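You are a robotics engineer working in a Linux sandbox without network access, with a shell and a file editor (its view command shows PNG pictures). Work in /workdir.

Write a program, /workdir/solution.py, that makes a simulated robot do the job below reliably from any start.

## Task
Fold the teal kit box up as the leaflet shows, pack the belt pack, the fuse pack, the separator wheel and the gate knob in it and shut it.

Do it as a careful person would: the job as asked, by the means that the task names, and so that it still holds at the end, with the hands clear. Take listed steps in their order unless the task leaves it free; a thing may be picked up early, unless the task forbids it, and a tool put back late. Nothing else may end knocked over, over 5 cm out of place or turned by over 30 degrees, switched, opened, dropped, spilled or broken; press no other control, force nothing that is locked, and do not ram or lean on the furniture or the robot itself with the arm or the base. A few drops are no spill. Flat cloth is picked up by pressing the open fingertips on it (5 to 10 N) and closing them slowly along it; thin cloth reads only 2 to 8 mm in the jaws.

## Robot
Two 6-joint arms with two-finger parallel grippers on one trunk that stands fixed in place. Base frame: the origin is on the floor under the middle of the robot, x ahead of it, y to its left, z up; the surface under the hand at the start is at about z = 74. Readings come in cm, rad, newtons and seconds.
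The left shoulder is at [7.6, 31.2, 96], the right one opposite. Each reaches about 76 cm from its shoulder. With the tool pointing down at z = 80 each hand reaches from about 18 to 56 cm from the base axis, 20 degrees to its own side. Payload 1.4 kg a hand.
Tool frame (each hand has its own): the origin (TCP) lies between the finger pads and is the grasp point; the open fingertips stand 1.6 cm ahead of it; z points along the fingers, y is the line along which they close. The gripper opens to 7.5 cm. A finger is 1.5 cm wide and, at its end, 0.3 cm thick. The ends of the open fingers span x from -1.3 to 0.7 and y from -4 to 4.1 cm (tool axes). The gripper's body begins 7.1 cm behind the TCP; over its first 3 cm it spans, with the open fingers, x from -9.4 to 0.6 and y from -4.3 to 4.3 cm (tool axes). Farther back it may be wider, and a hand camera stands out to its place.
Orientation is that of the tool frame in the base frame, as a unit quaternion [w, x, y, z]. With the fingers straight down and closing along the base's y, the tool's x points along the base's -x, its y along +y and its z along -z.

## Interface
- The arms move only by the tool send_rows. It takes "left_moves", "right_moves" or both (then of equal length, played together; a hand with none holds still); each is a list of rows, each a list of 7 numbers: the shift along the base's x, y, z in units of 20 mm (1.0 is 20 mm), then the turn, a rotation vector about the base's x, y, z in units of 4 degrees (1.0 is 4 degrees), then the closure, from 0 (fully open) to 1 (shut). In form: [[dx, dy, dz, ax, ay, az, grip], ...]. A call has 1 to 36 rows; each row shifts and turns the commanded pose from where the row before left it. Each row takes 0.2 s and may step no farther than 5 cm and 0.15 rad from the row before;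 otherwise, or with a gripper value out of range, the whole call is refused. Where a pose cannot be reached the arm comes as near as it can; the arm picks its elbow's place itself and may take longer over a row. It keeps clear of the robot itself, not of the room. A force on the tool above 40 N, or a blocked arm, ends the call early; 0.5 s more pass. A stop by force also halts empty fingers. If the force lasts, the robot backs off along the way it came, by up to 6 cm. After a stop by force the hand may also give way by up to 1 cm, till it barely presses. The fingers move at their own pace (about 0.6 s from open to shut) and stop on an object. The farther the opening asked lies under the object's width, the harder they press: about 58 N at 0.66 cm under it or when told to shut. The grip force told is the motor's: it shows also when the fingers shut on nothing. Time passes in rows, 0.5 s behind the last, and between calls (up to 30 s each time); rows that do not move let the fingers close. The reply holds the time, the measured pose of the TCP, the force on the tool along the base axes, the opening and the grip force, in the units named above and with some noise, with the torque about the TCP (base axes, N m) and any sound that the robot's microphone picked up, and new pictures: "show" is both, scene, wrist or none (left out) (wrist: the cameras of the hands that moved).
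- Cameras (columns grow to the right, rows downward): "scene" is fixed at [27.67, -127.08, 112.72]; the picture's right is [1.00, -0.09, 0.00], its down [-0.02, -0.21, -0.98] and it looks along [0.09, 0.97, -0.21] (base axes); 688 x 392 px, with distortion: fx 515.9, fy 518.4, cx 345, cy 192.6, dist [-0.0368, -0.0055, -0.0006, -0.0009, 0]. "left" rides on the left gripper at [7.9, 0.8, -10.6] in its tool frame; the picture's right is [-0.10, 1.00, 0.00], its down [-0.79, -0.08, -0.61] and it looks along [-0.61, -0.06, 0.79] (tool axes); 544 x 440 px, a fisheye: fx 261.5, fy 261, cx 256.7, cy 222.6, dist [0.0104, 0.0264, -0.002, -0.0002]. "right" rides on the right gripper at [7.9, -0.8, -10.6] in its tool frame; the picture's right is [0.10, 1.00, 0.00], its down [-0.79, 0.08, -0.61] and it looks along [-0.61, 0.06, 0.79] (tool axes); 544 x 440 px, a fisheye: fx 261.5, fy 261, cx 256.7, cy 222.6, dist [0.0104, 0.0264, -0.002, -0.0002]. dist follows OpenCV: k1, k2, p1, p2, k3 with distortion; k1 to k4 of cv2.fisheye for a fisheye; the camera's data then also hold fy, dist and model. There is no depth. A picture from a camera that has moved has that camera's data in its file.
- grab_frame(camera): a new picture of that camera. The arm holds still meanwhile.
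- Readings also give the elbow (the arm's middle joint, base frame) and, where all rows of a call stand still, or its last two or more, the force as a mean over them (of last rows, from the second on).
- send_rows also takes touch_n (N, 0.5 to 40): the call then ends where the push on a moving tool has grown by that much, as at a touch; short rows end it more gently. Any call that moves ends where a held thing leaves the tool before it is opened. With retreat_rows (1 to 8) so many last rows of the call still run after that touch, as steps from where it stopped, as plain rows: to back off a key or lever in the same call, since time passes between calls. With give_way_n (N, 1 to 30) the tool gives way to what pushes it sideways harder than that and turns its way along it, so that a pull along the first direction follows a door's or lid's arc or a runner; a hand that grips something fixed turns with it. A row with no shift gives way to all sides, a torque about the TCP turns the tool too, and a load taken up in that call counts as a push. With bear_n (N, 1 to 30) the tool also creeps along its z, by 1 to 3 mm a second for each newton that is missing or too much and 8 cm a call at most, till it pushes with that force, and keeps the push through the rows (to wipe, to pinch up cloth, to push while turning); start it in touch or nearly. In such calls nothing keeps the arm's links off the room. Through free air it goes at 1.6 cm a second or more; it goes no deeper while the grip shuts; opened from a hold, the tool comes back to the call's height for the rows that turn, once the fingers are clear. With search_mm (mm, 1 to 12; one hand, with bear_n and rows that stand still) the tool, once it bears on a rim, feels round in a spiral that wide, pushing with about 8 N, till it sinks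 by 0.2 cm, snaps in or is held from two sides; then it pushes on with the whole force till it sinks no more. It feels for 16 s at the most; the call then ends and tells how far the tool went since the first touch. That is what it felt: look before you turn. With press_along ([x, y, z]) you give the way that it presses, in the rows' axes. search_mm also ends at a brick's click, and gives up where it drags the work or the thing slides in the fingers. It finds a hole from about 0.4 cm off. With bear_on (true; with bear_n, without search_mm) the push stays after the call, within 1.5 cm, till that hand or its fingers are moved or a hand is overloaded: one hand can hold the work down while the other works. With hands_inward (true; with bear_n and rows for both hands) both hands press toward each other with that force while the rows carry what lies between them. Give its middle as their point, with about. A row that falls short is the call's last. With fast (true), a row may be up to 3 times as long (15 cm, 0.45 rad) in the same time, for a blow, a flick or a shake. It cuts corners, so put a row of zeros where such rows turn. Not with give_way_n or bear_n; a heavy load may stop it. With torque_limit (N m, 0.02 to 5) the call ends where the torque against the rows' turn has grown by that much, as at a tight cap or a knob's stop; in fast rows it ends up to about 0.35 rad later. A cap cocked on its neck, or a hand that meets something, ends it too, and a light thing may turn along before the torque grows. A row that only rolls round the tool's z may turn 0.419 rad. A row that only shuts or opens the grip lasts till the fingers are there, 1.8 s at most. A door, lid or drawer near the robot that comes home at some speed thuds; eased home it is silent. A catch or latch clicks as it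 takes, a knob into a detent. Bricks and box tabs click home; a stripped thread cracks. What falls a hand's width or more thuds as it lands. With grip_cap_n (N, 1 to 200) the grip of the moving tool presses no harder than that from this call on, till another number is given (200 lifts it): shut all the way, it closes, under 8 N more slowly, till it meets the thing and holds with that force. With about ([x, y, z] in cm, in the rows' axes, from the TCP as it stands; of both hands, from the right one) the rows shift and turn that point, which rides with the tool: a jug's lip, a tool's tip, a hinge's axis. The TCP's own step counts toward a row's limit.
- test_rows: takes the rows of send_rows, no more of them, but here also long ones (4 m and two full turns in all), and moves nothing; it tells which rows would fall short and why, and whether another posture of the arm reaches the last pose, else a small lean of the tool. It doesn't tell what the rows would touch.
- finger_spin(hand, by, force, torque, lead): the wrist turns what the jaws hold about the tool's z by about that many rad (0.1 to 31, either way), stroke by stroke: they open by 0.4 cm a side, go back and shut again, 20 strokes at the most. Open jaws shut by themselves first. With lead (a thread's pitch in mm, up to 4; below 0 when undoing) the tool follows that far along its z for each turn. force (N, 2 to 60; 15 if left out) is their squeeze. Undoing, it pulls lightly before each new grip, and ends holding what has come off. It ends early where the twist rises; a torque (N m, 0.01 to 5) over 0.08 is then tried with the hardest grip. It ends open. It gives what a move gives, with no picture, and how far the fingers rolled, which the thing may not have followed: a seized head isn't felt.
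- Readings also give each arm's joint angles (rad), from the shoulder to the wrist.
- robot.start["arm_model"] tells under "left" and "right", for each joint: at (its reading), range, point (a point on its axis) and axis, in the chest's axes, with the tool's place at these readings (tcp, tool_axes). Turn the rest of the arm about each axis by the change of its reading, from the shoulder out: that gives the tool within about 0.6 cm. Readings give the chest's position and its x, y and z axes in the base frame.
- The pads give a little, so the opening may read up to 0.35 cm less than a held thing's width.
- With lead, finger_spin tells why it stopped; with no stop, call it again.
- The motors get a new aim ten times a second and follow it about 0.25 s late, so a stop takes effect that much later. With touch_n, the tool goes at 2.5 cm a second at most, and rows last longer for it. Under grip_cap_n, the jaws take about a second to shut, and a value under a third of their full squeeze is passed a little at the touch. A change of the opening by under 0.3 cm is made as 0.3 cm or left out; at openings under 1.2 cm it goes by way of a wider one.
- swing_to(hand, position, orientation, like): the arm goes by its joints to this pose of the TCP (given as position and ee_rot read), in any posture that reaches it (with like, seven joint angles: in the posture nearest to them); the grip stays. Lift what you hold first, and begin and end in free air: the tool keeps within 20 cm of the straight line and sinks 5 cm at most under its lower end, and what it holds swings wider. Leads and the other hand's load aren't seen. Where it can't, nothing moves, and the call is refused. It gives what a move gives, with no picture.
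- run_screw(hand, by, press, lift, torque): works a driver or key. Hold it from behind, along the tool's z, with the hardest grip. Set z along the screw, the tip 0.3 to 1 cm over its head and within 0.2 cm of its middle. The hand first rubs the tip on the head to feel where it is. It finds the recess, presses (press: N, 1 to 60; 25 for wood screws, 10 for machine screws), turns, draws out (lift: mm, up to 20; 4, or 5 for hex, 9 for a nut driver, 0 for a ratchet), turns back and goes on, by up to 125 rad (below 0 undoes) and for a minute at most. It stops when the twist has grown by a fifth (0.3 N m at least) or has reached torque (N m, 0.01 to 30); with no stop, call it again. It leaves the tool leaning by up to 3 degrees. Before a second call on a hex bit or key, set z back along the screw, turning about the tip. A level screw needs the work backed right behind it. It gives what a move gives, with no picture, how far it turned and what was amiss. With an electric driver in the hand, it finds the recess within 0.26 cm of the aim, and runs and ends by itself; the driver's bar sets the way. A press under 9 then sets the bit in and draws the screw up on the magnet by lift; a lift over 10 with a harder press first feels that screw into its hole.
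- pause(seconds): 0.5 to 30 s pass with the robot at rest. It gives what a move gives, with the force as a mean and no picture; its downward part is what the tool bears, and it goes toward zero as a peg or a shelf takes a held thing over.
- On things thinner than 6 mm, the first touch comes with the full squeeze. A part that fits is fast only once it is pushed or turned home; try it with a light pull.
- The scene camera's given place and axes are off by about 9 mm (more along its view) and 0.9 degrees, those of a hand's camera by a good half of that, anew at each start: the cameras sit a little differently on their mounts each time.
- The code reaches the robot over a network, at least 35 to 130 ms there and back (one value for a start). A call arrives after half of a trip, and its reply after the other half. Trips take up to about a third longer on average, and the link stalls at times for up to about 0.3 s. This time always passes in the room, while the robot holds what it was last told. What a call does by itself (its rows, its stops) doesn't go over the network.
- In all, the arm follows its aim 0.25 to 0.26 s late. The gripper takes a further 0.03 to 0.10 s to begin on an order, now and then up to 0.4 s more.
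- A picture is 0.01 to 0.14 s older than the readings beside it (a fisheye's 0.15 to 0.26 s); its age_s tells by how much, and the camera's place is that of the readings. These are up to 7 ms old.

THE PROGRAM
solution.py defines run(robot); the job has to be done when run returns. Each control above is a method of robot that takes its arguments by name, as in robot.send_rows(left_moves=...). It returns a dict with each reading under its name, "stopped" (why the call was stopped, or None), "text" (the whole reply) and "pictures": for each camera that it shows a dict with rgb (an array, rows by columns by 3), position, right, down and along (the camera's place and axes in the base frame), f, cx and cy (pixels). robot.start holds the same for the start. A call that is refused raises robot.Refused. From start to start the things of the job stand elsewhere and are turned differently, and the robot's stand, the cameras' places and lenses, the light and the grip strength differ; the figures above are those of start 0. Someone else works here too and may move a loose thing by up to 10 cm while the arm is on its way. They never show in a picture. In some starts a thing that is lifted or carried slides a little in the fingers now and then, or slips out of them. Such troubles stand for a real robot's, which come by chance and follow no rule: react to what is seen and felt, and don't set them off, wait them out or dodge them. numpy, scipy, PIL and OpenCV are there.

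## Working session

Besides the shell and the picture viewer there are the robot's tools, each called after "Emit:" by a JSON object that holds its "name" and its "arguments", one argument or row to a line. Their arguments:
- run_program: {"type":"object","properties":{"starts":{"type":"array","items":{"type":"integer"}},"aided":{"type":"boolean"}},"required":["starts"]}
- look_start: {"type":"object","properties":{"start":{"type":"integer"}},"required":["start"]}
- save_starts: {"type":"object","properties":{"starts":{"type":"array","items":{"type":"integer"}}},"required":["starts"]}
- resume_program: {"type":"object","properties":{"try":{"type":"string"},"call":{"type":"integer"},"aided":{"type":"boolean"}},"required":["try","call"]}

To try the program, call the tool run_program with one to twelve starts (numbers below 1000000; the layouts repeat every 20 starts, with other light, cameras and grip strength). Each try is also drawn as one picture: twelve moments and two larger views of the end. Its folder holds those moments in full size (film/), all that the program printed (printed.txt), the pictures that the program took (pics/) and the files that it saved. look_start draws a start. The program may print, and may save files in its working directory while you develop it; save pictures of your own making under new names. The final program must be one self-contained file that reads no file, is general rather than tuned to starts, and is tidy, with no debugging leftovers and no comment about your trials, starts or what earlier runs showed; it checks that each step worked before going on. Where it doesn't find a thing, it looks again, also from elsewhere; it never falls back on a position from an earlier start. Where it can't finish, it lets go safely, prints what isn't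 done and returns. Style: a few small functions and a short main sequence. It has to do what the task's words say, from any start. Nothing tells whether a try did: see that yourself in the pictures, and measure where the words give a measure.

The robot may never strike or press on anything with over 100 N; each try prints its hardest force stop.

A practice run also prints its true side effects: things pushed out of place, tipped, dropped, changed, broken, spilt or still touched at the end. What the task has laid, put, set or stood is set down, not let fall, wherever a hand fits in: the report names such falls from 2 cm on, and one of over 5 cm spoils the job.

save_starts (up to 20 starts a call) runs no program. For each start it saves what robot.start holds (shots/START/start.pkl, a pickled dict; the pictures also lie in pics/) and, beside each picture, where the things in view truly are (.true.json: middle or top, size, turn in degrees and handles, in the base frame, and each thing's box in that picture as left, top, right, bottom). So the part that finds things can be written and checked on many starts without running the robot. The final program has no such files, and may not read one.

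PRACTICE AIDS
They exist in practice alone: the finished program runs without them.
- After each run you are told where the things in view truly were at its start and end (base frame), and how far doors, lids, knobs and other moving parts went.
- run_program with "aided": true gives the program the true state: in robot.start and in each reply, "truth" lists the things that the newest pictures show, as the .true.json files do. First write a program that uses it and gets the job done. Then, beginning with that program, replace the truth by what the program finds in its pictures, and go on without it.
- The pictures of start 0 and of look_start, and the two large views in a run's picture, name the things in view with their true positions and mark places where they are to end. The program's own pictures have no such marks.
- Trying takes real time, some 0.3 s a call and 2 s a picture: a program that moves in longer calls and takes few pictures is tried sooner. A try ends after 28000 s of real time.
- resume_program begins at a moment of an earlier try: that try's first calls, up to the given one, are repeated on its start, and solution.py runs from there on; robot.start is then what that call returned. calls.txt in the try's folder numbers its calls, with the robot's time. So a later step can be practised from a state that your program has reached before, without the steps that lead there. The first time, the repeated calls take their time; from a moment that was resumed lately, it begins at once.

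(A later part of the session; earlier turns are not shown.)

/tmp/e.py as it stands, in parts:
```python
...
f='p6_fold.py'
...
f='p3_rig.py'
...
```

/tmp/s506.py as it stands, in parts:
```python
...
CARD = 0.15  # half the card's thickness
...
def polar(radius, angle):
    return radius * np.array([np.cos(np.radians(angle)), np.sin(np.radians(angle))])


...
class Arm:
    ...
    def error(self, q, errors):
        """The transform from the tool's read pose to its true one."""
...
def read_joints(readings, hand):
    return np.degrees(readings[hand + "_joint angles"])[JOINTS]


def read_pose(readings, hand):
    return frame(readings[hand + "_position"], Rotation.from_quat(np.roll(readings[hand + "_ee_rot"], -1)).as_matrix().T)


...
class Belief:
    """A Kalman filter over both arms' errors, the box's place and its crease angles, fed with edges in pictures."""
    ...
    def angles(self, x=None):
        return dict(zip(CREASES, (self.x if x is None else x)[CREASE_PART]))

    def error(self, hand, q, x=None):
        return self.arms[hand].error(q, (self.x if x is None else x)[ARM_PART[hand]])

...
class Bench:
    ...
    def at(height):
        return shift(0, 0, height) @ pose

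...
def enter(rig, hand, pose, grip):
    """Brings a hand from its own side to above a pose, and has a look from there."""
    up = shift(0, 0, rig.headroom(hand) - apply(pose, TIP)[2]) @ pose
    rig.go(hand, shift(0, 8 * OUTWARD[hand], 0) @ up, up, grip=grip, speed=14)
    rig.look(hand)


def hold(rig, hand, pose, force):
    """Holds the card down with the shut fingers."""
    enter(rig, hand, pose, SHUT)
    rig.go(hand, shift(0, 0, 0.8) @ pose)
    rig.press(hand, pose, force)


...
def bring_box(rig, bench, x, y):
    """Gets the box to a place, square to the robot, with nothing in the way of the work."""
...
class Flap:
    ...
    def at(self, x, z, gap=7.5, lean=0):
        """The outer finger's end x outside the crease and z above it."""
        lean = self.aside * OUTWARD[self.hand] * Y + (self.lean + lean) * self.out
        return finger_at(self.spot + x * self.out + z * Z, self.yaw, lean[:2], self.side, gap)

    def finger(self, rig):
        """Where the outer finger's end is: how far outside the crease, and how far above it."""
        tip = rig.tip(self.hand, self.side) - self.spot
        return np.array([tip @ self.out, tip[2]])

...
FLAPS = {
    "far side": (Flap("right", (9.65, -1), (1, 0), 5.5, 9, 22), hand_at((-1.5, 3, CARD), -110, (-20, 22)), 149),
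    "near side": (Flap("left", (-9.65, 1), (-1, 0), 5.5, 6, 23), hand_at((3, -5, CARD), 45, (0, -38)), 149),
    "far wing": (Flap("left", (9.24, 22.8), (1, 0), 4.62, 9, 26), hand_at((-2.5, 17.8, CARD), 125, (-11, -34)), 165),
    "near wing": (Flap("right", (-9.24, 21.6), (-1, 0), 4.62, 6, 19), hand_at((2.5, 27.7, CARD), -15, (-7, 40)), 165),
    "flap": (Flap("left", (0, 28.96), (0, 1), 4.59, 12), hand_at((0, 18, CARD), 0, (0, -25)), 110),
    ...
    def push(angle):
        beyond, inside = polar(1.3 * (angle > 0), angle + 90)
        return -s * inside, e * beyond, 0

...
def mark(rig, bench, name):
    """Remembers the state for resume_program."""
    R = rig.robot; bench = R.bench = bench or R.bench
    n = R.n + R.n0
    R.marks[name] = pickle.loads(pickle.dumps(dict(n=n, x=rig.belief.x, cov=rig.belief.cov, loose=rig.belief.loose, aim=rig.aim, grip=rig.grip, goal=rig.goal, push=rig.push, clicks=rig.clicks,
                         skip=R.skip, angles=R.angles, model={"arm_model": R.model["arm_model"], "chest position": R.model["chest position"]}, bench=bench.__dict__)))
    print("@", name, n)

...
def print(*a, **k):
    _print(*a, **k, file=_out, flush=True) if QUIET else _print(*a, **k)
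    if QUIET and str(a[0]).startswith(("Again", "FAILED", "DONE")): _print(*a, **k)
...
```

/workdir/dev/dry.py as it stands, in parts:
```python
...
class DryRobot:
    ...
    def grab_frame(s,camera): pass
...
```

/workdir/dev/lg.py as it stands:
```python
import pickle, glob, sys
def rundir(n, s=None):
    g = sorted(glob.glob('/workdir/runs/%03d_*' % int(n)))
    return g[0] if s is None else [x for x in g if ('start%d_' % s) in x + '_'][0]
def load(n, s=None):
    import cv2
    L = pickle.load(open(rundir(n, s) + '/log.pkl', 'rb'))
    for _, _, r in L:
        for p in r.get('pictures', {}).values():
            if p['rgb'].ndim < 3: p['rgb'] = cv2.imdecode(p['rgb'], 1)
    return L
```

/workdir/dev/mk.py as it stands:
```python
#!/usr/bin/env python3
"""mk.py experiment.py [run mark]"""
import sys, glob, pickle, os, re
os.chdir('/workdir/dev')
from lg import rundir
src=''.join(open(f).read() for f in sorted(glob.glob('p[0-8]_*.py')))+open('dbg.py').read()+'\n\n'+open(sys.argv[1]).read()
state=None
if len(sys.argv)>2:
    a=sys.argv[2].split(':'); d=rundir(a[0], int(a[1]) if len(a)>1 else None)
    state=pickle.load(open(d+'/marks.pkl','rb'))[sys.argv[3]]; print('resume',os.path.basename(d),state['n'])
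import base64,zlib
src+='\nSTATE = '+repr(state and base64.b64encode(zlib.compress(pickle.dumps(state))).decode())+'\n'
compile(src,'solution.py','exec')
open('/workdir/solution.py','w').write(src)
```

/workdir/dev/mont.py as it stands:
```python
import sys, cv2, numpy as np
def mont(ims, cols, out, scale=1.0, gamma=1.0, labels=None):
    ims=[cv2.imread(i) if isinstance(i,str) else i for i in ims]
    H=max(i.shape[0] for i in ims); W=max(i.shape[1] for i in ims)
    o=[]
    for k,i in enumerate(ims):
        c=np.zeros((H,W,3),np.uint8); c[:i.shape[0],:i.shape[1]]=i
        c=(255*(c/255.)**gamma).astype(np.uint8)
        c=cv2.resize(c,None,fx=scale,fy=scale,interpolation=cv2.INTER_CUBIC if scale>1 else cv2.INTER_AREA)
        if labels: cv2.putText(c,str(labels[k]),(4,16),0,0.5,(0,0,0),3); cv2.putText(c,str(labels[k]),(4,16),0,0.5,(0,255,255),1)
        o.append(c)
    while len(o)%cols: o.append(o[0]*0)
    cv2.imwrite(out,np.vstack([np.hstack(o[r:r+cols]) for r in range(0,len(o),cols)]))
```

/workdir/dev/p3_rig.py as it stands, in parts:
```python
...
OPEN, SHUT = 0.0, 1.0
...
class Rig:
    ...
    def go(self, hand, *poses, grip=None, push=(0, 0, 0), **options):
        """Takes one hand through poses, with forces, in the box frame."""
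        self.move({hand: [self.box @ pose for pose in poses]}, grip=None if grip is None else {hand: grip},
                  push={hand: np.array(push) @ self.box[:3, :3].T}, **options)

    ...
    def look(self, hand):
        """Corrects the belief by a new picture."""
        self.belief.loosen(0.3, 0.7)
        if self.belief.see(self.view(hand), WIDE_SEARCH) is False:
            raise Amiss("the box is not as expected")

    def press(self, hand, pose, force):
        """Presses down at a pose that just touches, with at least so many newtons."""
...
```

```bash
cd /workdir/dev; cat lib.py; cat tr.py; cat zoom.py | head -30
```

```text
import glob, os
os.chdir('/workdir/dev')
exec(''.join(open(f).read() for f in sorted(glob.glob('p[0-8]_*.py')))+open('dbg.py').read())
from lg import *
from mont import mont
def start(s): return pickle.load(open(f'/workdir/shots/{s}/start.pkl','rb'))
def truth(s):
    import json
    d={}
    for c in ['scene','left','right']:
        for t in json.load(open(f'/workdir/shots/{s}/pics/000_{c}.true.json'))['things']:
            d[t['name']]=t
    return d
def camera_of(pic): return frame(pic["position"], [pic[a] for a in ("right", "down", "along")])
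S2=start(2); ARMS={h:Arm(S2,h) for h in HANDS}
def margin(h,pose):
    a=ARMS[h]; best=-99
    az=np.degrees(np.arctan2(pose[1,3]-a.points[0][1],pose[0,3]-6))*a.axes[0][2]
    yaw=np.degrees(np.arctan2(-pose[1,0],-pose[0,0]))
    q0=np.array([az,40,60,60,90,np.clip((az*a.axes[0][2]-yaw)*-a.axes[5][2],-110,110)])
    q,m=a.solve(pose,q0)
    if m>.05: return -m,q
    return np.abs(q[:,None]-a.limits).min(),q
def belief_at(n,name,s=None):
    M=pickle.load(open(rundir(n,s)+'/marks.pkl','rb'))[name]
    B=Belief(M['model']); B.x=np.array(M['x']); B.cov=np.array(M['cov']); return B
def views_of(L):
    out=[]
    for i,(name,kw,r) in enumerate(L):
        if 'left_position' in r: now=r
        for h in HANDS:
            if h in r.get('pictures',{}) and name!='start':
                v=View(h,r['pictures'][h],now); v.i=i; v.truth=r.get('truth'); v.now=now; out.append(v)
    return out

# ---- rough shape of an arm, as spheres (offline planning only)
def _toolspheres():
    S=[]
    for x in (-8,-5.5,-3,-0.7):
        for y in (-2.9,0,2.9): S.append((x,y,-8.6,1.7))
    for x in (-6,-2.5):
        for y in (-3.5,0,3.5): S.append((x,y,-11,2))
    S+= [(-4.3,0,-14,3.2),(2.5,0,-10,1.8),(5,0,-10.5,2),(8.3,0,-11,2.8)]
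    return np.array(S,float)
TOOLS=_toolspheres()
def spheres(h,pose,gap=7.5,q=None):
    if q is None: m,q=margin(h,pose)
    tool,P,A=ARMS[h].chain(q)
    S=[np.c_[apply(pose,TOOLS[:,:3]),TOOLS[:,3]]]
    F=[(x,s*(gap/2+0.15+0.07*(1.6-z)),z,0.3+0.07*(1.6-z)) for s in (-1,1) for z in (1.3,0,-1.5,-3,-4.5,-6) for x in np.arange(0.3,-1.3-(1.6-z)*0.93,-1.2)]
    F=np.array(F); S.append(np.c_[apply(pose,F[:,:3]),F[:,3]])
    c=P[5]-pose[:3,2]*3.6; out=unit(P[4]-c)
    S.append([[*(c+out*k),3.3] for k in (0,3.5,7)])
    S.append([[*P[3],3.6],[*(P[3]+out*4),3.2]])
    S.append([[*((P[3]+c)/2+out*5.5),3.2]])
    S.append([[*(P[2]+(P[3]-P[2])*t),4.3] for t in np.linspace(0,0.9,8)])
    S.append([[*(P[1]+(P[2]-P[1])*t),4.5] for t in np.linspace(0,1,8)])
    return np.vstack(S)
def gap_between(a,b):
    d=np.linalg.norm(a[:,None,:3]-b[None,:,:3],axis=-1)-a[:,None,3]-b[None,:,3]
    i,j=np.unravel_index(d.argmin(),d.shape); return d.min(),i,j
def plate_gap(a):
    a=a[:-8]; d=np.c_[np.maximum(a[:,0]-17,0),np.maximum(np.maximum(80-a[:,2],a[:,2]-86),0)]
    return (np.linalg.norm(d,axis=1)-a[:,3]).min()
def check(B,left=None,right=None,gl=0,gr=7.5):
    out=[];S={}
    for h,p,g in (("left",left,gl),("right",right,gr)):
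        if p is None: continue
        m,q=margin(h,B@p); S[h]=spheres(h,B@p,g,q)
        out.append("%s lim %.0f elbow %.0f plate %.1f low %.1f"%(h[0],m,q[2],plate_gap(S[h]),(S[h][:len(TOOLS),2]-S[h][:len(TOOLS),3]).min()-TABLE))
    if len(S)==2: out.append("apart %.1f (%d,%d)"%gap_between(S["left"],S["right"]))
    return " | ".join(out)
def card_gap(S, box, angles):
    best=(99,None)
    for name,pose in panel_poses(angles).items():
        p=apply(inv(box@pose),S[:,:3]); c=np.array(PANELS[name][3]); n=unit((np.roll(c,-1,0)-c)[:,::-1]*[1,-1])
        out=np.maximum((p[:,:2]@n.T-(c*n).sum(1)).max(1),0)
        d=(np.hypot(out,p[:,2])-S[:,3]-CARD).min()
        if d<best[0] and abs((box@pose)[2,2])<0.99: best=(d,name)
    return best
#!/usr/bin/env python3
"""tr.py run[:start] first last [hand]: readings of calls (tip by the belief at the last mark before)"""
import sys
exec(compile(open("/workdir/dev/lib.py").read(),"lib","exec"))
a=sys.argv[1].split(':'); s=int(a[1]) if len(a)>1 else None
L=load(a[0],s) if s is not None else load(a[0]); M=pickle.load(open(rundir(a[0],s)+'/marks.pkl','rb'))
n0=int(os.environ.get('N0',0)); f,l=int(sys.argv[2]),int(sys.argv[3])
m=max([m for m in M.values() if m['n']<=f] or M.values(),key=lambda m:m['n']); B=Belief(m['model']); B.x=m['x']
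for i in range(f,l+1):
    name,kw,r=L[i-n0]
    if 'left_position' not in r: print(i,name,kw); continue
    hs=[h for h in HANDS if h+'_moves' in kw] or sys.argv[4:5]
    o=f"{i} {name[:5]} t{r['time_s']:.0f}"
    for h in hs:
        P=B.error(h,read_joints(r,h))@read_pose(r,h); p=apply(P,TIP)
        if os.environ.get('BOX'): p=apply(inv(B.box()),p)
        o+=f" {h[0]} n{len(kw.get(h+'_moves',[]))} {p.round(1)} F{np.round(r[h+'_force']).astype(int)} w{r[h+'_grip_width']}"
    print(o,r['stopped'] or '')
from lib import *
import sys
# zoom.py run x0 y0 size calls...
a=sys.argv[1].split(':'); L=load(a[0],int(a[1]) if len(a)>1 else None); n0=int(os.environ.get('N0',0)); x0,y0,w=map(int,sys.argv[2:5])
ims=[];lab=[]
for i in map(int,sys.argv[5:]):
    for c,p in L[i-n0][2]['pictures'].items():
        im=p['rgb'][y0:y0+w,x0:x0+w,::-1]; im=np.uint8(255*(im/255.)**0.7)
        ims.append(cv2.resize(im,(480,480),interpolation=cv2.INTER_CUBIC)); lab.append(f"{i} {c}")
mont(ims,min(3,len(ims)),'/tmp/a.png',1.0,1.0,lab)
```

```bash
cd /workdir/dev; cat > t38.py <<'E'
from lib import *
import sys
for n,s in ((68,29),(68,31),(64,34),(64,32)):
    d=rundir(n,s); L=pickle.load(open(d+'/log.pkl','rb')); M=pickle.load(open(d+'/marks.pkl','rb'))
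    last=None
    for l in open(d+'/out.txt'):
        m=re.match(r'\s*(\d+) (down|edge|lifted) +([lr]) \(([^)]*)\)',l)
        if not m: continue
        i=int(m[1]); h='left' if m[3]=='l' else 'right'; p=np.array(m[4].split(),float)
        kind=('flap' if p[1]>27 else 'rim' if p[1]<-10 else ('f' if p[0]>0 else 'n')+('w' if p[1]>10 else 's'))
        if m[2]=='down':
            skip=kind==last; last=kind
        if skip or m[2]=='lifted': continue
        mk=max([x for x in M.values() if x['n']<=i],key=lambda m:m['n']); B=Belief(mk['model']); B.x=mk['x']
        r=L[i][2]; P=B.error(h,read_joints(r,h))@read_pose(r,h)
        out={'f':X,'n':-X,'r':-Y}[kind[0]] if kind!='flap' else Y
        back=-P[:3,2]; yy=P[:3,1]*np.sign(P[:3,1]@out)
        print(n,s,kind,m[2],'lean %.1f ytilt %.1f yawoff %.1f'%(np.degrees(np.arcsin(back@out)),np.degrees(np.arcsin(-yy[2])),np.degrees(np.arcsin(np.cross(out,yy)[2]))),'F',np.round(r[h+'_force']),'T',r[h+'_ft_torque'],'q',read_joints(r,h).round(),'w',r[h+'_grip_width'])
E
python3 t38.py
```

```text
68 29 fs down lean 8.4 ytilt 8.3 yawoff 1.9 F [ 0. -0. 13.] T [0.06, -0.49, 0.0] q [ 19.  59.  66.  59.  69. -71.] w 7.45
68 29 fs edge lean 11.1 ytilt 10.9 yawoff 2.5 F [12. -0. -3.] T [0.0, -0.32, -0.01] q [ 19.  58.  67.  62.  68. -72.] w 7.5
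68 29 ns down lean 5.0 ytilt 5.0 yawoff 0.9 F [-0.  3. 14.] T [0.05, 0.35, -0.12] q [ 60.  44.  97.  21.  82. -26.] w 7.5
68 29 ns edge lean 12.4 ytilt 12.1 yawoff 3.2 F [-8.  2. -5.] T [-0.13, 0.19, -0.13] q [ 60.  43.  98.  18.  89. -26.] w 7.5
68 31 fs down lean 11.0 ytilt 8.8 yawoff 7.7 F [-6. -2. 13.] T [-0.03, -0.35, -0.05] q [ 20.  64.  56.  62.  65. -78.] w 7.45
68 31 fs edge lean 13.1 ytilt 10.7 yawoff 8.5 F [14.  3. -3.] T [0.07, -0.33, -0.04] q [ 20.  62.  58.  64.  64. -79.] w 7.51
68 31 ns down lean 4.9 ytilt 4.9 yawoff 1.1 F [-2.  5. 13.] T [0.08, 0.44, -0.13] q [ 61.  44.  96.  16.  85. -30.] w 7.45
68 31 ns edge lean 12.1 ytilt 11.8 yawoff 3.1 F [-9.  3. -5.] T [-0.04, 0.21, -0.14] q [ 61.  42.  97.  13.  92. -30.] w 7.51
68 31 rim down lean 11.1 ytilt 11.1 yawoff 1.4 F [ 4.  0. 11.] T [-0.39, 0.09, 0.03] q [  1.  37. 109.  32.  77.  -2.] w 7.45
68 31 rim edge lean 11.3 ytilt 11.3 yawoff 1.7 F [-1. -9. -1.] T [-0.33, -0.1, 0.04] q [  3.  35. 108.  34.  77.   1.] w 7.51
68 31 fw down lean 8.6 ytilt 9.0 yawoff -1.0 F [-1.  1. 10.] T [-0.01, -0.22, 0.04] q [ 15.  55.  74.  51.  65. -77.] w 7.45
68 31 fw edge lean 10.8 ytilt 11.0 yawoff -2.1 F [12.  1. -4.] T [-0.1, -0.29, 0.09] q [ 16.  53.  76.  54.  64. -78.] w 7.51
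68 31 nw down lean 5.5 ytilt 5.2 yawoff -1.8 F [ 1.  1. 12.] T [-0.14, 0.43, 0.13] q [ 60.  49.  85.  24.  83. -30.] w 7.48
68 31 nw edge lean 12.3 ytilt 11.7 yawoff -3.6 F [-6.  3. -4.] T [0.09, 0.25, 0.13] q [ 60.  48.  86.  22.  90. -30.] w 7.51
68 31 flap down lean 11.7 ytilt 11.7 yawoff 1.0 F [-4. -1. 12.] T [0.34, -0.08, -0.02] q [  9.  41. 103.  33.  80.   8.] w 7.45
68 31 flap edge lean 11.9 ytilt 11.9 yawoff 0.8 F [-0. 10. -4.] T [0.3, -0.09, 0.01] q [ 12.  40. 102.  34.  80.  10.] w 7.51
68 31 ns down lean 4.2 ytilt -26.2 yawoff 63.7 F [-4.  4.  2.] T [-0.06, 0.02, -0.08] q [36. 36. 92. 30. 73. 37.] w 0.0
64 34 fs down lean 9.0 ytilt 8.7 yawoff 2.4 F [ 2.  0. 13.] T [-0.07, -0.44, -0.04] q [ 19.  62.  59.  59.  69. -71.] w 7.49
64 34 fs edge lean 9.4 ytilt 9.1 yawoff 2.7 F [16.  0. -3.] T [0.12, -0.3, -0.05] q [ 19.  58.  65.  57.  68. -71.] w 7.49
64 34 ns down lean 5.1 ytilt 4.9 yawoff 1.5 F [-2.  6. 13.] T [0.03, 0.42, -0.14] q [ 60.  45.  95.  18.  82. -26.] w 7.49
64 34 ns edge lean 7.3 ytilt 6.8 yawoff 2.7 F [-6. -1. -4.] T [-0.11, 0.19, -0.14] q [ 58.  45.  92.  20.  84. -27.] w 7.49
64 34 rim down lean 11.6 ytilt 11.6 yawoff 1.1 F [ 2.  2. 12.] T [-0.36, 0.04, 0.11] q [  2.  36. 111.  31.  80.   2.] w 7.49
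64 34 rim edge lean 12.2 ytilt 12.2 yawoff 0.9 F [  4. -10.  -3.] T [-0.33, -0.1, 0.0] q [  4.  34. 111.  33.  80.   5.] w 7.49
64 34 fw down lean 9.1 ytilt 9.1 yawoff -2.0 F [-7.  1. 12.] T [-0.01, -0.41, 0.01] q [ 14.  57.  71.  55.  62. -74.] w 7.45
64 34 fw edge lean 9.5 ytilt 9.3 yawoff -2.6 F [10.  0. -3.] T [-0.05, -0.29, 0.06] q [ 15.  53.  77.  54.  62. -74.] w 7.49
64 34 nw down lean 5.4 ytilt 5.1 yawoff -1.9 F [-2. -3. 11.] T [-0.07, 0.35, 0.09] q [ 61.  48.  86.  25.  87. -25.] w 7.49
64 34 nw edge lean 8.2 ytilt 7.5 yawoff -3.5 F [-6.  3. -4.] T [0.08, 0.2, 0.07] q [ 60.  49.  83.  27.  90. -26.] w 7.49
64 34 flap down lean 11.4 ytilt 11.4 yawoff 0.5 F [ 3. -1. 15.] T [0.5, -0.04, -0.03] q [  8.  41. 103.  35.  78.  11.] w 7.45
64 34 flap edge lean 12.7 ytilt 12.7 yawoff 0.2 F [ 4.  8. -4.] T [0.31, -0.06, 0.03] q [ 11.  40. 102.  36.  77.  13.] w 7.49
64 34 ns down lean 4.4 ytilt -26.4 yawoff 63.5 F [-4.  3.  3.] T [0.0, 0.05, -0.05] q [36. 36. 93. 31. 70. 41.] w 0.0
64 32 fs down lean 9.1 ytilt 9.2 yawoff 1.4 F [ 2.  0. 11.] T [-0.08, -0.33, -0.01] q [ 18.  63.  58.  59.  65. -74.] w 7.41
64 32 fs edge lean 9.5 ytilt 9.5 yawoff 1.8 F [12.  0. -3.] T [0.03, -0.28, -0.05] q [ 19.  58.  65.  57.  64. -73.] w 7.49
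64 32 ns down lean 4.7 ytilt 4.7 yawoff 0.8 F [-2.  3. 12.] T [0.01, 0.36, -0.12] q [ 54.  51.  83.  27.  81. -36.] w 7.49
64 32 ns edge lean 6.8 ytilt 6.4 yawoff 2.3 F [-9.  2. -5.] T [-0.08, 0.15, -0.12] q [ 52.  52.  79.  29.  83. -37.] w 7.49
64 32 rim down lean 11.8 ytilt 11.8 yawoff 1.0 F [ 3. -0. 12.] T [-0.43, 0.05, 0.07] q [  1.  37. 109.  32.  76.  -2.] w 7.41
64 32 rim edge lean 12.5 ytilt 12.5 yawoff 1.9 F [  3. -10.  -4.] T [-0.29, -0.04, 0.0] q [  3.  36. 109.  33.  76.  -1.] w 7.49
64 32 fw down lean 8.3 ytilt 8.6 yawoff -1.2 F [-2.  1. 12.] T [0.04, -0.42, 0.02] q [ 14.  58.  68.  57.  63. -78.] w 7.45
64 32 fw edge lean 9.2 ytilt 9.4 yawoff -1.6 F [12.  0. -3.] T [-0.05, -0.3, 0.07] q [ 15.  55.  74.  56.  62. -78.] w 7.49
64 32 nw down lean 4.8 ytilt 4.9 yawoff -0.6 F [-3. -5. 11.] T [-0.16, 0.4, 0.1] q [ 55.  55.  74.  30.  81. -36.] w 7.49
64 32 nw edge lean 7.0 ytilt 6.7 yawoff -2.2 F [-10.  -4.  -3.] T [0.11, 0.22, 0.12] q [ 54.  56.  70.  32.  83. -36.] w 7.49
```

```bash
cd /workdir/dev; cat > e43.py <<'E'
def trial(rig, flap, crease, tag, lean=11, force=9, angles=(0, 3, 6, 9, 13, 17), aside=None, speed=1.5):
    hand, length = flap.hand, flap.length
    if aside is not None: flap.aside = aside
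    rig.go(hand, flap.at(length + 1.3, 0.8), grip=OPEN)
    rig.press(hand, flap.at(length + 1.3, -CARD), 11)
    z0 = flap.finger(rig)[1]
    down, rise = rig.push[hand][2] * Z, np.clip(z0 + 0.35, -0.4, 0.5)
    def edge(angle, off=0):
        return flap.at(*polar(length, angle) + (off, rise if angle else -CARD - 0.2), lean=lean - flap.lean)
    s = f"{tag}: z0 {z0:.2f}"
    for a in angles:
        rig.go(hand, edge(a), push=(down if a == 0 else 0) - force * flap.out, speed=speed)
        rig.robot.grab_frame(camera=hand)
        A = rig.robot.angles[crease]; f = flap.finger(rig)
        s += f" | {a}: A{A:.1f} h{length * np.sin(np.radians(A)):.2f} z{f[1]:.2f} x{f[0]:.2f}"
        if f[0] < length - 2: break
    print(rig.robot.n + rig.robot.n0, s, rig.robot.boxtrue)
    if f[0] > length - 2: rig.go(hand, edge(10), flap.at(length + 1.3, 1.2), speed=4)
    else: rig.go(hand, flap.at(length - 1, 3), flap.at(length + 1.3, 3), speed=6)

def main(rig, bench):
    crease = "near side"
    bring_box(rig, bench, bench.near, -11.5)
    mark(rig, bench, "placed")
    flap, holder, angle = FLAPS[crease]
    hold(rig, "right", holder, 24)
    enter(rig, "left", flap.at(flap.length + 1, 0), OPEN)
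    mark(rig, bench, "held")
    trial(rig, flap, crease, "11/9")
    trial(rig, flap, crease, "11/13", force=13)
    trial(rig, flap, crease, "6/9", lean=6)
    trial(rig, flap, crease, "16/9", lean=16)
    trial(rig, flap, crease, "2/9", lean=2)
    trial(rig, flap, crease, "11/9/10", aside=10)
E
./mk.py e43.py 68:29 far_side
```

```text
resume 068_start29 117
```

Emit:
{"name": "resume_program", "arguments": {
  "try": "068_start29",
  "call": 117,
  "aided": true
}}

```text
start 29: the program ran to its end; ended at 285 s after 93 calls; force stops 0; side effects: kit box is still touched; picture: runs/069_start29/film.png
truly, at the start (base frame, cm): teal kit box middle [38.0, -16.5, 74.1], turned -13.0 degrees; belt pack middle [48.9, 34.6, 74.9], turned 18.0 degrees; teal kit box inside top [38.0, -16.3, 74.3], turned -13.0 degrees; fuse pack middle [53.9, 21.5, 74.8], turned -39.0 degrees; separator wheel middle [52.8, -37.4, 74.9], turned 161.0 degrees; gate knob middle [45.6, -39.3, 75.0], turned 97.0 degrees; teal kit box front wall middle [35.5, -27.2, 74.1], turned to -0.0 degrees (shut 90.0, open 0.0); teal kit box wall top middle [34.9, -30.2, 74.1], turned to -0.0 degrees (shut 90.0, open 0.0); teal kit box left side middle [25.9, -13.7, 74.1], turned to 0.0 degrees (shut 90.0, open 0.0); teal kit box left front ear middle [23.5, -24.2, 74.1], turned to -0.0 degrees (shut 90.0, open 0.0); teal kit box inner wall middle [34.2, -33.1, 74.1], turned to -0.0 degrees (shut 90.0, open 0.0); teal kit box back wall middle [40.4, -5.8, 74.1], turned to -0.0 degrees (shut 90.0, open 0.0); teal kit box right side middle [50.1, -19.3, 74.1], turned to 0.0 degrees (shut 90.0, open 0.0); teal kit box right front ear middle [47.7, -29.8, 74.1], turned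 to -0.0 degrees (shut 90.0, open 0.0); teal kit box left back ear middle [28.3, -3.2, 74.1], turned to 0.0 degrees (shut 90.0, open 0.0); teal kit box right back ear middle [52.5, -8.8, 74.1], turned to 0.0 degrees (shut 90.0, open 0.0)
truly, at the end (base frame, cm): teal kit box middle [42.0, -11.6, 74.1], turned -1.0 degrees; belt pack middle [48.9, 34.6, 74.9], turned 18.0 degrees; teal kit box inside top [42.0, -11.4, 74.3], turned -1.0 degrees; fuse pack middle [38.0, 35.6, 74.8], turned -22.0 degrees; separator wheel middle [47.2, -49.1, 74.9], turned 144.0 degrees; gate knob middle [45.6, -39.3, 75.0], turned 97.0 degrees; teal kit box left side middle [29.5, -11.2, 74.1], turned to 0.0 degrees (shut 90.0, open 0.0); teal kit box front wall middle [41.7, -22.5, 74.2], turned to 0.2 degrees (shut 90.0, open 0.0); teal kit box wall top middle [41.6, -25.6, 74.2], turned to -0.1 degrees (shut 90.0, open 0.0); teal kit box right front ear middle [52.5, -22.4, 76.9], turned to -22.5 degrees (shut 90.0, open 0.0); teal kit box right side middle [51.7, -11.8, 76.9], turned to 89.0 degrees (shut 90.0, open 0.0); teal kit box left back ear middle [29.8, -0.5, 74.2], turned to 0.1 degrees (shut 90.0, open 0.0); teal kit box inner wall middle [41.5, -28.6, 74.2], turned to 0.0 degrees (shut 90.0, open 0.0); teal kit box left front ear middle [29.3, -22.0, 74.2], turned to 0.1 degrees (shut 90.0, open 0.0); teal kit box back wall middle [42.2, -0.6, 74.2], turned to 0.1 degrees (shut 90.0, open 0.0); teal kit box right back ear middle [53.0, -1.3, 76.9], turned to -22.5 degrees (shut 90.0, open 0.0)
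truly, parts that move: teal kit box front wall turns from 90 (shut) to 0 (open) degrees: -0 at the start, -0 to 0.2 on the way, 0.2 at the end; teal kit box wall top turns from 90 (shut) to 0 (open) degrees: -0 at the start, -0.2 to -0 on the way, -0.1 at the end; teal kit box left side turns from 90 (shut) to 0 (open) degrees: 0 at the start, 0 to 12.6 on the way, 0 at the end; teal kit box left front ear turns from 90 (shut) to 0 (open) degrees: -0 at the start, -0 to 0.1 on the way, 0.1 at the end; teal kit box inner wall turns from 90 (shut) to 0 (open) degrees: -0 at the start, -0 to 0.3 on the way, 0 at the end; teal kit box back wall turns from 90 (shut) to 0 (open) degrees: -0 at the start, -0.1 to 0.1 on the way, 0.1 at the end; teal kit box right side turns from 90 (shut) to 0 (open) degrees: 0 at the start, 0 to 151.1 on the way, 89 at the end; teal kit box right front ear turns from 90 (shut) to 0 (open) degrees: -0 at the start, -45.4 to -0 on the way, -22.5 at the end
DONE
```

```bash
cd /workdir; cat runs/069*/out.txt | cut -c1-300
```

```text
132 dragged  t 198 box (42 -11.6 0.5) true (40.8 -11.8 0) | fasi 90/89 fafrea -23/-24 fabaea -23/-23 | 289/306 265/274 291/309
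@ placed 134
@ held 143
157 11/9: z0 -0.08 | 0: A0.1 h0.01 z-0.05 x6.64 | 3: A0.0 h0.00 z0.27 x4.98 | 6: A1.5 h0.14 z0.45 x4.94 | 9: A3.9 h0.37 z0.67 x4.93 | 13: A8.2 h0.78 z1.06 x4.89 | 17: A11.7 h1.12 z1.45 x4.78 ([40.9, -11.8, 74.1], 0.0, 0)
172 11/13: z0 -0.07 | 0: A0.0 h0.00 z-0.00 x6.38 | 3: A0.0 h0.00 z0.31 x4.25 | 6: A2.3 h0.22 z0.53 x4.16 | 9: A4.8 h0.46 z0.76 x4.08 | 13: A9.2 h0.88 z1.23 x3.91 | 17: A12.6 h1.20 z1.53 x3.83 ([41.8, -11.6, 74.1], -1.0, 0)
187 6/9: z0 -0.07 | 0: A0.0 h0.00 z-0.04 x6.35 | 3: A1.1 h0.11 z0.41 x4.08 | 6: A2.7 h0.26 z0.51 x4.01 | 9: A5.3 h0.51 z0.83 x4.02 | 13: A8.2 h0.78 z1.12 x3.94 | 17: A11.9 h1.13 z1.49 x3.90 ([41.8, -11.6, 74.1], -1.0, 0)
194 16/9: z0 -0.09 | 0: A0.0 h0.00 z-0.03 x6.53 | 3: A0.0 h0.00 z1.38 x1.90 ([41.8, -11.6, 74.1], -1.0, 0)
201 2/9: z0 -0.09 | 0: A0.0 h0.00 z-0.02 x5.32 | 3: A-0.0 h-0.00 z0.68 x2.01 ([41.9, -11.6, 74.1], -1.0, 0)
209 11/9/10: z0 -0.14 | 0: A0.0 h0.00 z-0.12 x6.64 | 3: A0.0 h0.00 z0.85 x1.72 ([42.0, -11.6, 74.1], -1.0, 0)
DONE
```

```bash
cd /workdir/dev; cat > e44.py <<'E'
def trial(rig, flap, crease, tag, lean=11, force=9, downs=(8, 6, 4, 2, 8), angles=(3, 6, 9, 17), speed=1.5, gap=1.3):
    hand, length = flap.hand, flap.length
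    rig.go(hand, flap.at(length + gap, 0.8, lean=lean - flap.lean), grip=OPEN)
    rig.look(hand)
    rig.press(hand, flap.at(length + gap, -CARD, lean=lean - flap.lean), 11)
    x0, z0 = flap.finger(rig)
    rise = np.clip(z0 + 0.35, -0.4, 0.5)
    def edge(angle, off=0):
        return flap.at(*polar(length, angle) + (off, rise if angle else -CARD - 0.2), lean=lean - flap.lean)
    s = f"{tag}: x0 {x0:.2f} z0 {z0:.2f} push {rig.push[hand][2]:.1f}"
    for d in downs:
        rig.go(hand, edge(0), push=-d * Z - force * flap.out, speed=speed)
        f = flap.finger(rig)
        s += f" | d{d}: z{f[1]:.2f} x{f[0]:.2f} F{rig.now[hand + '_force'][2]:.0f}"
    s += "\n      "
    for a in angles:
        rig.go(hand, edge(a), push=- force * flap.out, speed=speed)
        rig.robot.grab_frame(camera=hand)
        A = rig.robot.angles[crease]; f = flap.finger(rig)
        s += f" | {a}: A{A:.1f} z-h{f[1] - length * np.sin(np.radians(A)):.2f} x{f[0]:.2f}"
        if f[0] < length - 2: break
    print(rig.robot.n + rig.robot.n0, s, rig.robot.boxtrue)
    if f[0] > length - 2: rig.go(hand, edge(10), flap.at(length + 1.3, 1.2), speed=4)
    else: rig.go(hand, flap.at(length - 1, 3), flap.at(length + 1.3, 3), speed=6)

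def main(rig, bench):
    crease = "near side"
    flap, holder, angle = FLAPS[crease]
    trial(rig, flap, crease, "11/9")
    trial(rig, flap, crease, "6/9", lean=6)
    trial(rig, flap, crease, "16/9", lean=16)
    trial(rig, flap, crease, "11/9 b", downs=(4, 2, 0, -2))
    trial(rig, flap, crease, "11/7", force=7, downs=(3, 0, 6))
E
./mk.py e44.py 69 held
```

```text
resume 069_start29 143
```

Emit:
{"name": "resume_program", "arguments": {
  "try": "069_start29",
  "call": 143,
  "aided": true
}}

```text
start 29: the program ran to its end; ended at 300 s after 81 calls; force stops 0; side effects: kit box is still touched; picture: runs/070_start29/film.png
truly, at the start (base frame, cm): teal kit box middle [38.0, -16.5, 74.1], turned -13.0 degrees; belt pack middle [48.9, 34.6, 74.9], turned 18.0 degrees; teal kit box inside top [38.0, -16.3, 74.3], turned -13.0 degrees; fuse pack middle [53.9, 21.5, 74.8], turned -39.0 degrees; separator wheel middle [52.8, -37.4, 74.9], turned 161.0 degrees; gate knob middle [45.6, -39.3, 75.0], turned 97.0 degrees; teal kit box front wall middle [35.5, -27.2, 74.1], turned to -0.0 degrees (shut 90.0, open 0.0); teal kit box wall top middle [34.9, -30.2, 74.1], turned to -0.0 degrees (shut 90.0, open 0.0); teal kit box left side middle [25.9, -13.7, 74.1], turned to 0.0 degrees (shut 90.0, open 0.0); teal kit box left front ear middle [23.5, -24.2, 74.1], turned to -0.0 degrees (shut 90.0, open 0.0); teal kit box inner wall middle [34.2, -33.1, 74.1], turned to -0.0 degrees (shut 90.0, open 0.0); teal kit box back wall middle [40.4, -5.8, 74.1], turned to -0.0 degrees (shut 90.0, open 0.0); teal kit box right side middle [50.1, -19.3, 74.1], turned to 0.0 degrees (shut 90.0, open 0.0); teal kit box right front ear middle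 [47.7, -29.8, 74.1], turned to -0.0 degrees (shut 90.0, open 0.0); teal kit box left back ear middle [28.3, -3.2, 74.1], turned to 0.0 degrees (shut 90.0, open 0.0); teal kit box right back ear middle [52.5, -8.8, 74.1], turned to 0.0 degrees (shut 90.0, open 0.0)
truly, at the end (base frame, cm): teal kit box middle [41.5, -11.6, 74.1], turned -1.0 degrees; belt pack middle [48.9, 34.6, 74.9], turned 18.0 degrees; teal kit box inside top [41.5, -11.4, 74.3], turned -1.0 degrees; fuse pack middle [38.0, 35.6, 74.8], turned -22.0 degrees; separator wheel middle [47.2, -49.1, 74.9], turned 144.0 degrees; gate knob middle [45.6, -39.3, 75.0], turned 97.0 degrees; teal kit box left side middle [29.1, -11.3, 74.1], turned to 0.0 degrees (shut 90.0, open 0.0); teal kit box front wall middle [41.3, -22.5, 74.2], turned to 0.1 degrees (shut 90.0, open 0.0); teal kit box wall top middle [41.2, -25.6, 74.2], turned to -0.1 degrees (shut 90.0, open 0.0); teal kit box right front ear middle [52.1, -22.3, 76.9], turned to -22.5 degrees (shut 90.0, open 0.0); teal kit box right side middle [51.2, -11.7, 76.9], turned to 89.0 degrees (shut 90.0, open 0.0); teal kit box left back ear middle [29.3, -0.6, 74.2], turned to 0.1 degrees (shut 90.0, open 0.0); teal kit box inner wall middle [41.2, -28.6, 74.2], turned to 0.0 degrees (shut 90.0, open 0.0); teal kit box left front ear middle [28.9, -22.1, 74.2], turned to 0.0 degrees (shut 90.0, open 0.0); teal kit box back wall middle [41.7, -0.6, 74.2], turned to 0.0 degrees (shut 90.0, open 0.0); teal kit box right back ear middle [52.5, -1.2, 76.9], turned to -22.5 degrees (shut 90.0, open 0.0)
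truly, parts that move: teal kit box front wall turns from 90 (shut) to 0 (open) degrees: -0 at the start, -0 to 0.1 on the way, 0.1 at the end; teal kit box wall top turns from 90 (shut) to 0 (open) degrees: -0 at the start, -0.1 to -0 on the way, -0.1 at the end; teal kit box left side turns from 90 (shut) to 0 (open) degrees: 0 at the start, 0 to 11.6 on the way, 0 at the end; teal kit box left front ear turns from 90 (shut) to 0 (open) degrees: -0 at the start, -0 to -0 on the way, 0 at the end; teal kit box inner wall turns from 90 (shut) to 0 (open) degrees: -0 at the start, -0 to 0.1 on the way, 0 at the end; teal kit box back wall turns from 90 (shut) to 0 (open) degrees: -0 at the start, -0.1 to -0 on the way, 0 at the end; teal kit box right side turns from 90 (shut) to 0 (open) degrees: 0 at the start, 0 to 89.7 on the way, 89 at the end; teal kit box right front ear turns from 90 (shut) to 0 (open) degrees: -0 at the start, -22.6 to -0 on the way, -22.5 at the end
DONE
```

```bash
cd /workdir; cat runs/070*/out.txt | cut -c1-300
```

```text
160 11/9: x0 7.20 z0 -0.09 push -4.4 | d8: z-0.12 x6.50 F20 | d6: z-0.09 x6.49 F20 | d4: z-0.03 x6.50 F17 | d2: z-0.01 x6.51 F16 | d8: z-0.13 x6.53 F20
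       | 3: A0.3 z-h0.29 x4.91 | 6: A1.6 z-h0.32 x4.87 | 9: A3.5 z-h0.31 x4.84 | 17: A10.4 z-h0.34 x4.70 ([40.9, -11.7, 74.1], 0.0, 0)
178 6/9: x0 7.28 z0 -0.12 push -4.4 | d8: z-0.15 x6.61 F18 | d6: z-0.11 x6.60 F16 | d4: z-0.06 x6.63 F14 | d2: z-0.02 x6.60 F13 | d8: z-0.12 x6.60 F17
       | 3: A0.1 z-h0.22 x5.01 | 6: A0.6 z-h0.25 x4.96 | 9: A3.4 z-h0.26 x4.95 | 17: A10.6 z-h0.26 x4.87 ([41.0, -11.7, 74.1], 0.0, 0)
190 16/9: x0 7.25 z0 -0.13 push -4.4 | d8: z-0.15 x6.75 F23 | d6: z-0.10 x6.79 F22 | d4: z-0.06 x6.73 F18 | d2: z-0.01 x6.71 F16 | d8: z-0.13 x6.68 F21
       | 3: A0.0 z-h1.28 x2.25 ([41.2, -11.6, 74.1], -1.0, 0)
207 11/9 b: x0 7.30 z0 -0.12 push -4.4 | d4: z-0.05 x6.65 F15 | d2: z0.02 x6.33 F13 | d0: z0.04 x6.16 F13 | d-2: z0.13 x4.95 F5
       | 3: A0.5 z-h0.28 x4.90 | 6: A2.6 z-h0.26 x4.87 | 9: A4.5 z-h0.28 x4.86 | 17: A11.6 z-h0.27 x4.70 ([41.4, -11.6, 74.1], -1.0, 0)
223 11/7: x0 7.38 z0 -0.11 push -4.4 | d3: z-0.06 x6.88 F15 | d0: z0.00 x6.65 F12 | d6: z-0.10 x6.61 F18
       | 3: A0.1 z-h0.23 x5.09 | 6: A2.1 z-h0.25 x5.09 | 9: A3.9 z-h0.26 x5.02 | 17: A10.9 z-h0.28 x4.94 ([41.5, -11.6, 74.1], -1.0, 0)
DONE
```

```bash
cd /workdir/dev; cat > e44.py <<'E'
def trial(rig, flap, crease, tag, lean0=6, lean=11, force=9, slide=7, again=6, angles=(3, 9, 17), speed=1.5, gap=1.0):
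    hand, length = flap.hand, flap.length
    rig.go(hand, flap.at(length + gap, 0.8, lean=lean0 - flap.lean), grip=OPEN)
    rig.look(hand)
    rig.press(hand, flap.at(length + gap, -CARD, lean=lean0 - flap.lean), 11)
    x0, z0 = flap.finger(rig)
    rise = np.clip(z0 + 0.35, -0.4, 0.5)
    def edge(angle, off=0, lean=lean):
        return flap.at(*polar(length, angle) + (off, rise if angle else -CARD - 0.2), lean=lean - flap.lean)
    s = f"{tag}: x0 {x0:.2f} z0 {z0:.2f} push {rig.push[hand][2]:.1f}"
    for d in -rig.push[hand][2] - 1.5 * np.arange(10):
        rig.go(hand, edge(0, lean=lean0), push=-d * Z - slide * flap.out, speed=3)
        f = flap.finger(rig)
        s += f" | d{d:.0f}: z{f[1]:.2f} x{f[0]:.2f} F{rig.now[hand + '_force'][2]:.0f}"
        if f[0] < length: break
    rig.go(hand, edge(0), push=-(d + again) * Z - slide * flap.out, speed=speed)
    f = flap.finger(rig)
    s += f"\n      again z{f[1]:.2f} x{f[0]:.2f} F{rig.now[hand + '_force'][2]:.0f}"
    for a in angles:
        rig.go(hand, edge(a), push=- force * flap.out, speed=speed)
        rig.robot.grab_frame(camera=hand)
        A = rig.robot.angles[crease]; f = flap.finger(rig)
        s += f" | {a}: A{A:.1f} z-h{f[1] - length * np.sin(np.radians(A)):.2f} x{f[0]:.2f}"
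        if f[0] < length - 2: break
    print(rig.robot.n + rig.robot.n0, s, rig.robot.boxtrue)
    if f[0] > length - 2: rig.go(hand, edge(10), flap.at(length + 1.3, 1.2), speed=4)
    else: rig.go(hand, flap.at(length - 1, 3), flap.at(length + 1.3, 3), speed=6)

def main(rig, bench):
    crease = "near side"
    flap, holder, angle = FLAPS[crease]
    trial(rig, flap, crease, "6-11 s7")
    trial(rig, flap, crease, "6-8 s7", lean=8)
    trial(rig, flap, crease, "6-11 s5", slide=5)
    trial(rig, flap, crease, "6-11 s9 a10", slide=9, again=10)
    trial(rig, flap, crease, "11-11 s7", lean0=11)
    trial(rig, flap, crease, "6-11 s7 full", angles=(9, 22, 35, 48), speed=3)
E
./mk.py e44.py 69 held
```

```text
resume 069_start29 143
```

Emit:
{"name": "resume_program", "arguments": {
  "try": "069_start29",
  "call": 143,
  "aided": true
}}

```text
start 29: the program ran to its end; ended at 323 s after 106 calls; force stops 0; side effects: kit box is still touched; picture: runs/071_start29/film.png
truly, at the start (base frame, cm): teal kit box middle [38.0, -16.5, 74.1], turned -13.0 degrees; belt pack middle [48.9, 34.6, 74.9], turned 18.0 degrees; teal kit box inside top [38.0, -16.3, 74.3], turned -13.0 degrees; fuse pack middle [53.9, 21.5, 74.8], turned -39.0 degrees; separator wheel middle [52.8, -37.4, 74.9], turned 161.0 degrees; gate knob middle [45.6, -39.3, 75.0], turned 97.0 degrees; teal kit box front wall middle [35.5, -27.2, 74.1], turned to -0.0 degrees (shut 90.0, open 0.0); teal kit box wall top middle [34.9, -30.2, 74.1], turned to -0.0 degrees (shut 90.0, open 0.0); teal kit box left side middle [25.9, -13.7, 74.1], turned to 0.0 degrees (shut 90.0, open 0.0); teal kit box left front ear middle [23.5, -24.2, 74.1], turned to -0.0 degrees (shut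 90.0, open 0.0); teal kit box inner wall middle [34.2, -33.1, 74.1], turned to -0.0 degrees (shut 90.0, open 0.0); teal kit box back wall middle [40.4, -5.8, 74.1], turned to -0.0 degrees (shut 90.0, open 0.0); teal kit box right side middle [50.1, -19.3, 74.1], turned to 0.0 degrees (shut 90.0, open 0.0); teal kit box right front ear middle [47.7, -29.8, 74.1], turned to -0.0 degrees (shut 90.0, open 0.0); teal kit box left back ear middle [28.3, -3.2, 74.1], turned to 0.0 degrees (shut 90.0, open 0.0); teal kit box right back ear middle [52.5, -8.8, 74.1], turned to 0.0 degrees (shut 90.0, open 0.0)
truly, at the end (base frame, cm): teal kit box middle [41.7, -11.4, 74.1], turned -2.0 degrees; belt pack middle [48.9, 34.6, 74.9], turned 18.0 degrees; teal kit box inside top [41.7, -11.2, 74.3], turned -2.0 degrees; fuse pack middle [38.0, 35.6, 74.8], turned -22.0 degrees; separator wheel middle [47.2, -49.1, 74.9], turned 144.0 degrees; gate knob middle [45.6, -39.3, 75.0], turned 97.0 degrees; teal kit box left side middle [29.5, -10.9, 75.2], turned to 21.6 degrees (shut 90.0, open 0.0); teal kit box front wall middle [41.3, -22.3, 74.2], turned to 0.0 degrees (shut 90.0, open 0.0); teal kit box wall top middle [41.2, -25.4, 74.2], turned to -0.1 degrees (shut 90.0, open 0.0); teal kit box right front ear middle [52.1, -22.4, 76.9], turned to -22.5 degrees (shut 90.0, open 0.0); teal kit box right side middle [51.4, -11.8, 76.9], turned to 89.1 degrees (shut 90.0, open 0.0); teal kit box left back ear middle [29.9, -0.2, 75.2], turned to 0.1 degrees (shut 90.0, open 0.0); teal kit box inner wall middle [41.1, -28.5, 74.2], turned to 0.0 degrees (shut 90.0, open 0.0); teal kit box left front ear middle [29.1, -21.7, 75.2], turned to 0.0 degrees (shut 90.0, open 0.0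); teal kit box back wall middle [42.1, -0.5, 74.1], turned to 0.0 degrees (shut 90.0, open 0.0); teal kit box right back ear middle [52.9, -1.3, 76.9], turned to -22.5 degrees (shut 90.0, open 0.0)
truly, parts that move: teal kit box front wall turns from 90 (shut) to 0 (open) degrees: -0 at the start, -0 to 0.1 on the way, 0 at the end; teal kit box wall top turns from 90 (shut) to 0 (open) degrees: -0 at the start, -0.1 to -0 on the way, -0.1 at the end; teal kit box left side turns from 90 (shut) to 0 (open) degrees: 0 at the start, 0 to 49.2 on the way, 21.6 at the end; teal kit box left front ear turns from 90 (shut) to 0 (open) degrees: -0 at the start, -0 to -0 on the way, 0 at the end; teal kit box inner wall turns from 90 (shut) to 0 (open) degrees: -0 at the start, -0 to 0.1 on the way, 0 at the end; teal kit box back wall turns from 90 (shut) to 0 (open) degrees: -0 at the start, -0 to -0 on the way, 0 at the end; teal kit box right side turns from 90 (shut) to 0 (open) degrees: 0 at the start, 0 to 89.2 on the way, 89.1 at the end; teal kit box right front ear turns from 90 (shut) to 0 (open) degrees: -0 at the start, -22.6 to -0 on the way, -22.5 at the end
DONE
```

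```bash
cd /workdir; cat runs/071*/out.txt | cut -c1-300
```

```text
161 6-11 s7: x0 6.96 z0 -0.08 push -4.4 | d4: z-0.06 x6.33 F13 | d3: z-0.02 x6.33 F13 | d1: z-0.01 x6.32 F10 | d-0: z0.02 x6.24 F9 | d-2: z0.04 x6.25 F7 | d-3: z0.08 x5.89 F7 | d-5: z0.13 x5.03 F5
      again z0.03 x5.07 F10 | 3: A1.6 z-h0.23 x4.90 | 9: A5.4 z-h0.24 x4.84 | 17: A12.7 z-h0.27 x4.69 ([40.9, -11.7, 74.1], 0.0, 0)
179 6-8 s7: x0 6.97 z0 -0.07 push -4.4 | d4: z-0.06 x6.49 F12 | d3: z-0.04 x6.49 F14 | d1: z0.02 x6.39 F11 | d-0: z0.06 x5.78 F8 | d-2: z0.07 x5.78 F9 | d-3: z0.10 x5.19 F6
      again z0.02 x5.24 F13 | 3: A0.5 z-h0.24 x5.03 | 9: A6.3 z-h0.16 x4.99 | 17: A12.0 z-h0.28 x4.79 ([41.2, -11.6, 74.1], -1.0, 0)
198 6-11 s5: x0 7.13 z0 -0.09 push -4.4 | d4: z-0.06 x6.63 F13 | d3: z-0.05 x6.62 F11 | d1: z-0.02 x6.63 F12 | d-0: z0.02 x6.64 F8 | d-2: z0.04 x6.64 F7 | d-3: z0.10 x5.78 F6 | d-5: z0.13 x5.29 F2
      again z0.02 x5.33 F12 | 3: A1.3 z-h0.24 x5.06 | 9: A5.9 z-h0.23 x4.99 | 17: A13.3 z-h0.26 x4.74 ([41.4, -11.5, 74.1], -1.0, 0)
214 6-11 s9 a10: x0 7.09 z0 -0.08 push -4.4 | d4: z-0.03 x6.02 F11 | d3: z-0.01 x6.00 F11 | d1: z0.06 x5.92 F10 | d-0: z0.06 x5.34 F8
      again z-0.09 x5.38 F20 | 3: A0.4 z-h0.29 x5.11 | 9: A4.8 z-h0.29 x5.09 | 17: A12.1 z-h0.29 x4.94 ([41.5, -11.5, 74.1], -2.0, 0)
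230 11-11 s7: x0 7.08 z0 -0.09 push -4.4 | d4: z-0.07 x6.51 F16 | d3: z-0.06 x6.49 F14 | d1: z-0.05 x6.50 F13 | d-0: z0.06 x5.17 F7
      again z-0.04 x5.18 F15 | 3: A0.8 z-h0.24 x5.01 | 9: A4.9 z-h0.25 x4.94 | 17: A12.8 z-h0.24 x4.78 ([41.6, -11.5, 74.1], -2.0, 0)
248 6-11 s7 full: x0 7.09 z0 -0.09 push -4.4 | d4: z-0.06 x6.53 F12 | d3: z-0.03 x6.48 F10 | d1: z0.02 x5.50 F10 | d-0: z0.04 x5.27 F7
      again z-0.06 x5.30 F15 | 9: A6.7 z-h0.20 x5.04 | 22: A18.4 z-h0.26 x4.70 | 35: A33.1 z-h0.22 x4.12 | 48: A49.2 z-h0.19 x3.18 ([41.7, -11.4, 74.1], -2.0, 0)
DONE
```

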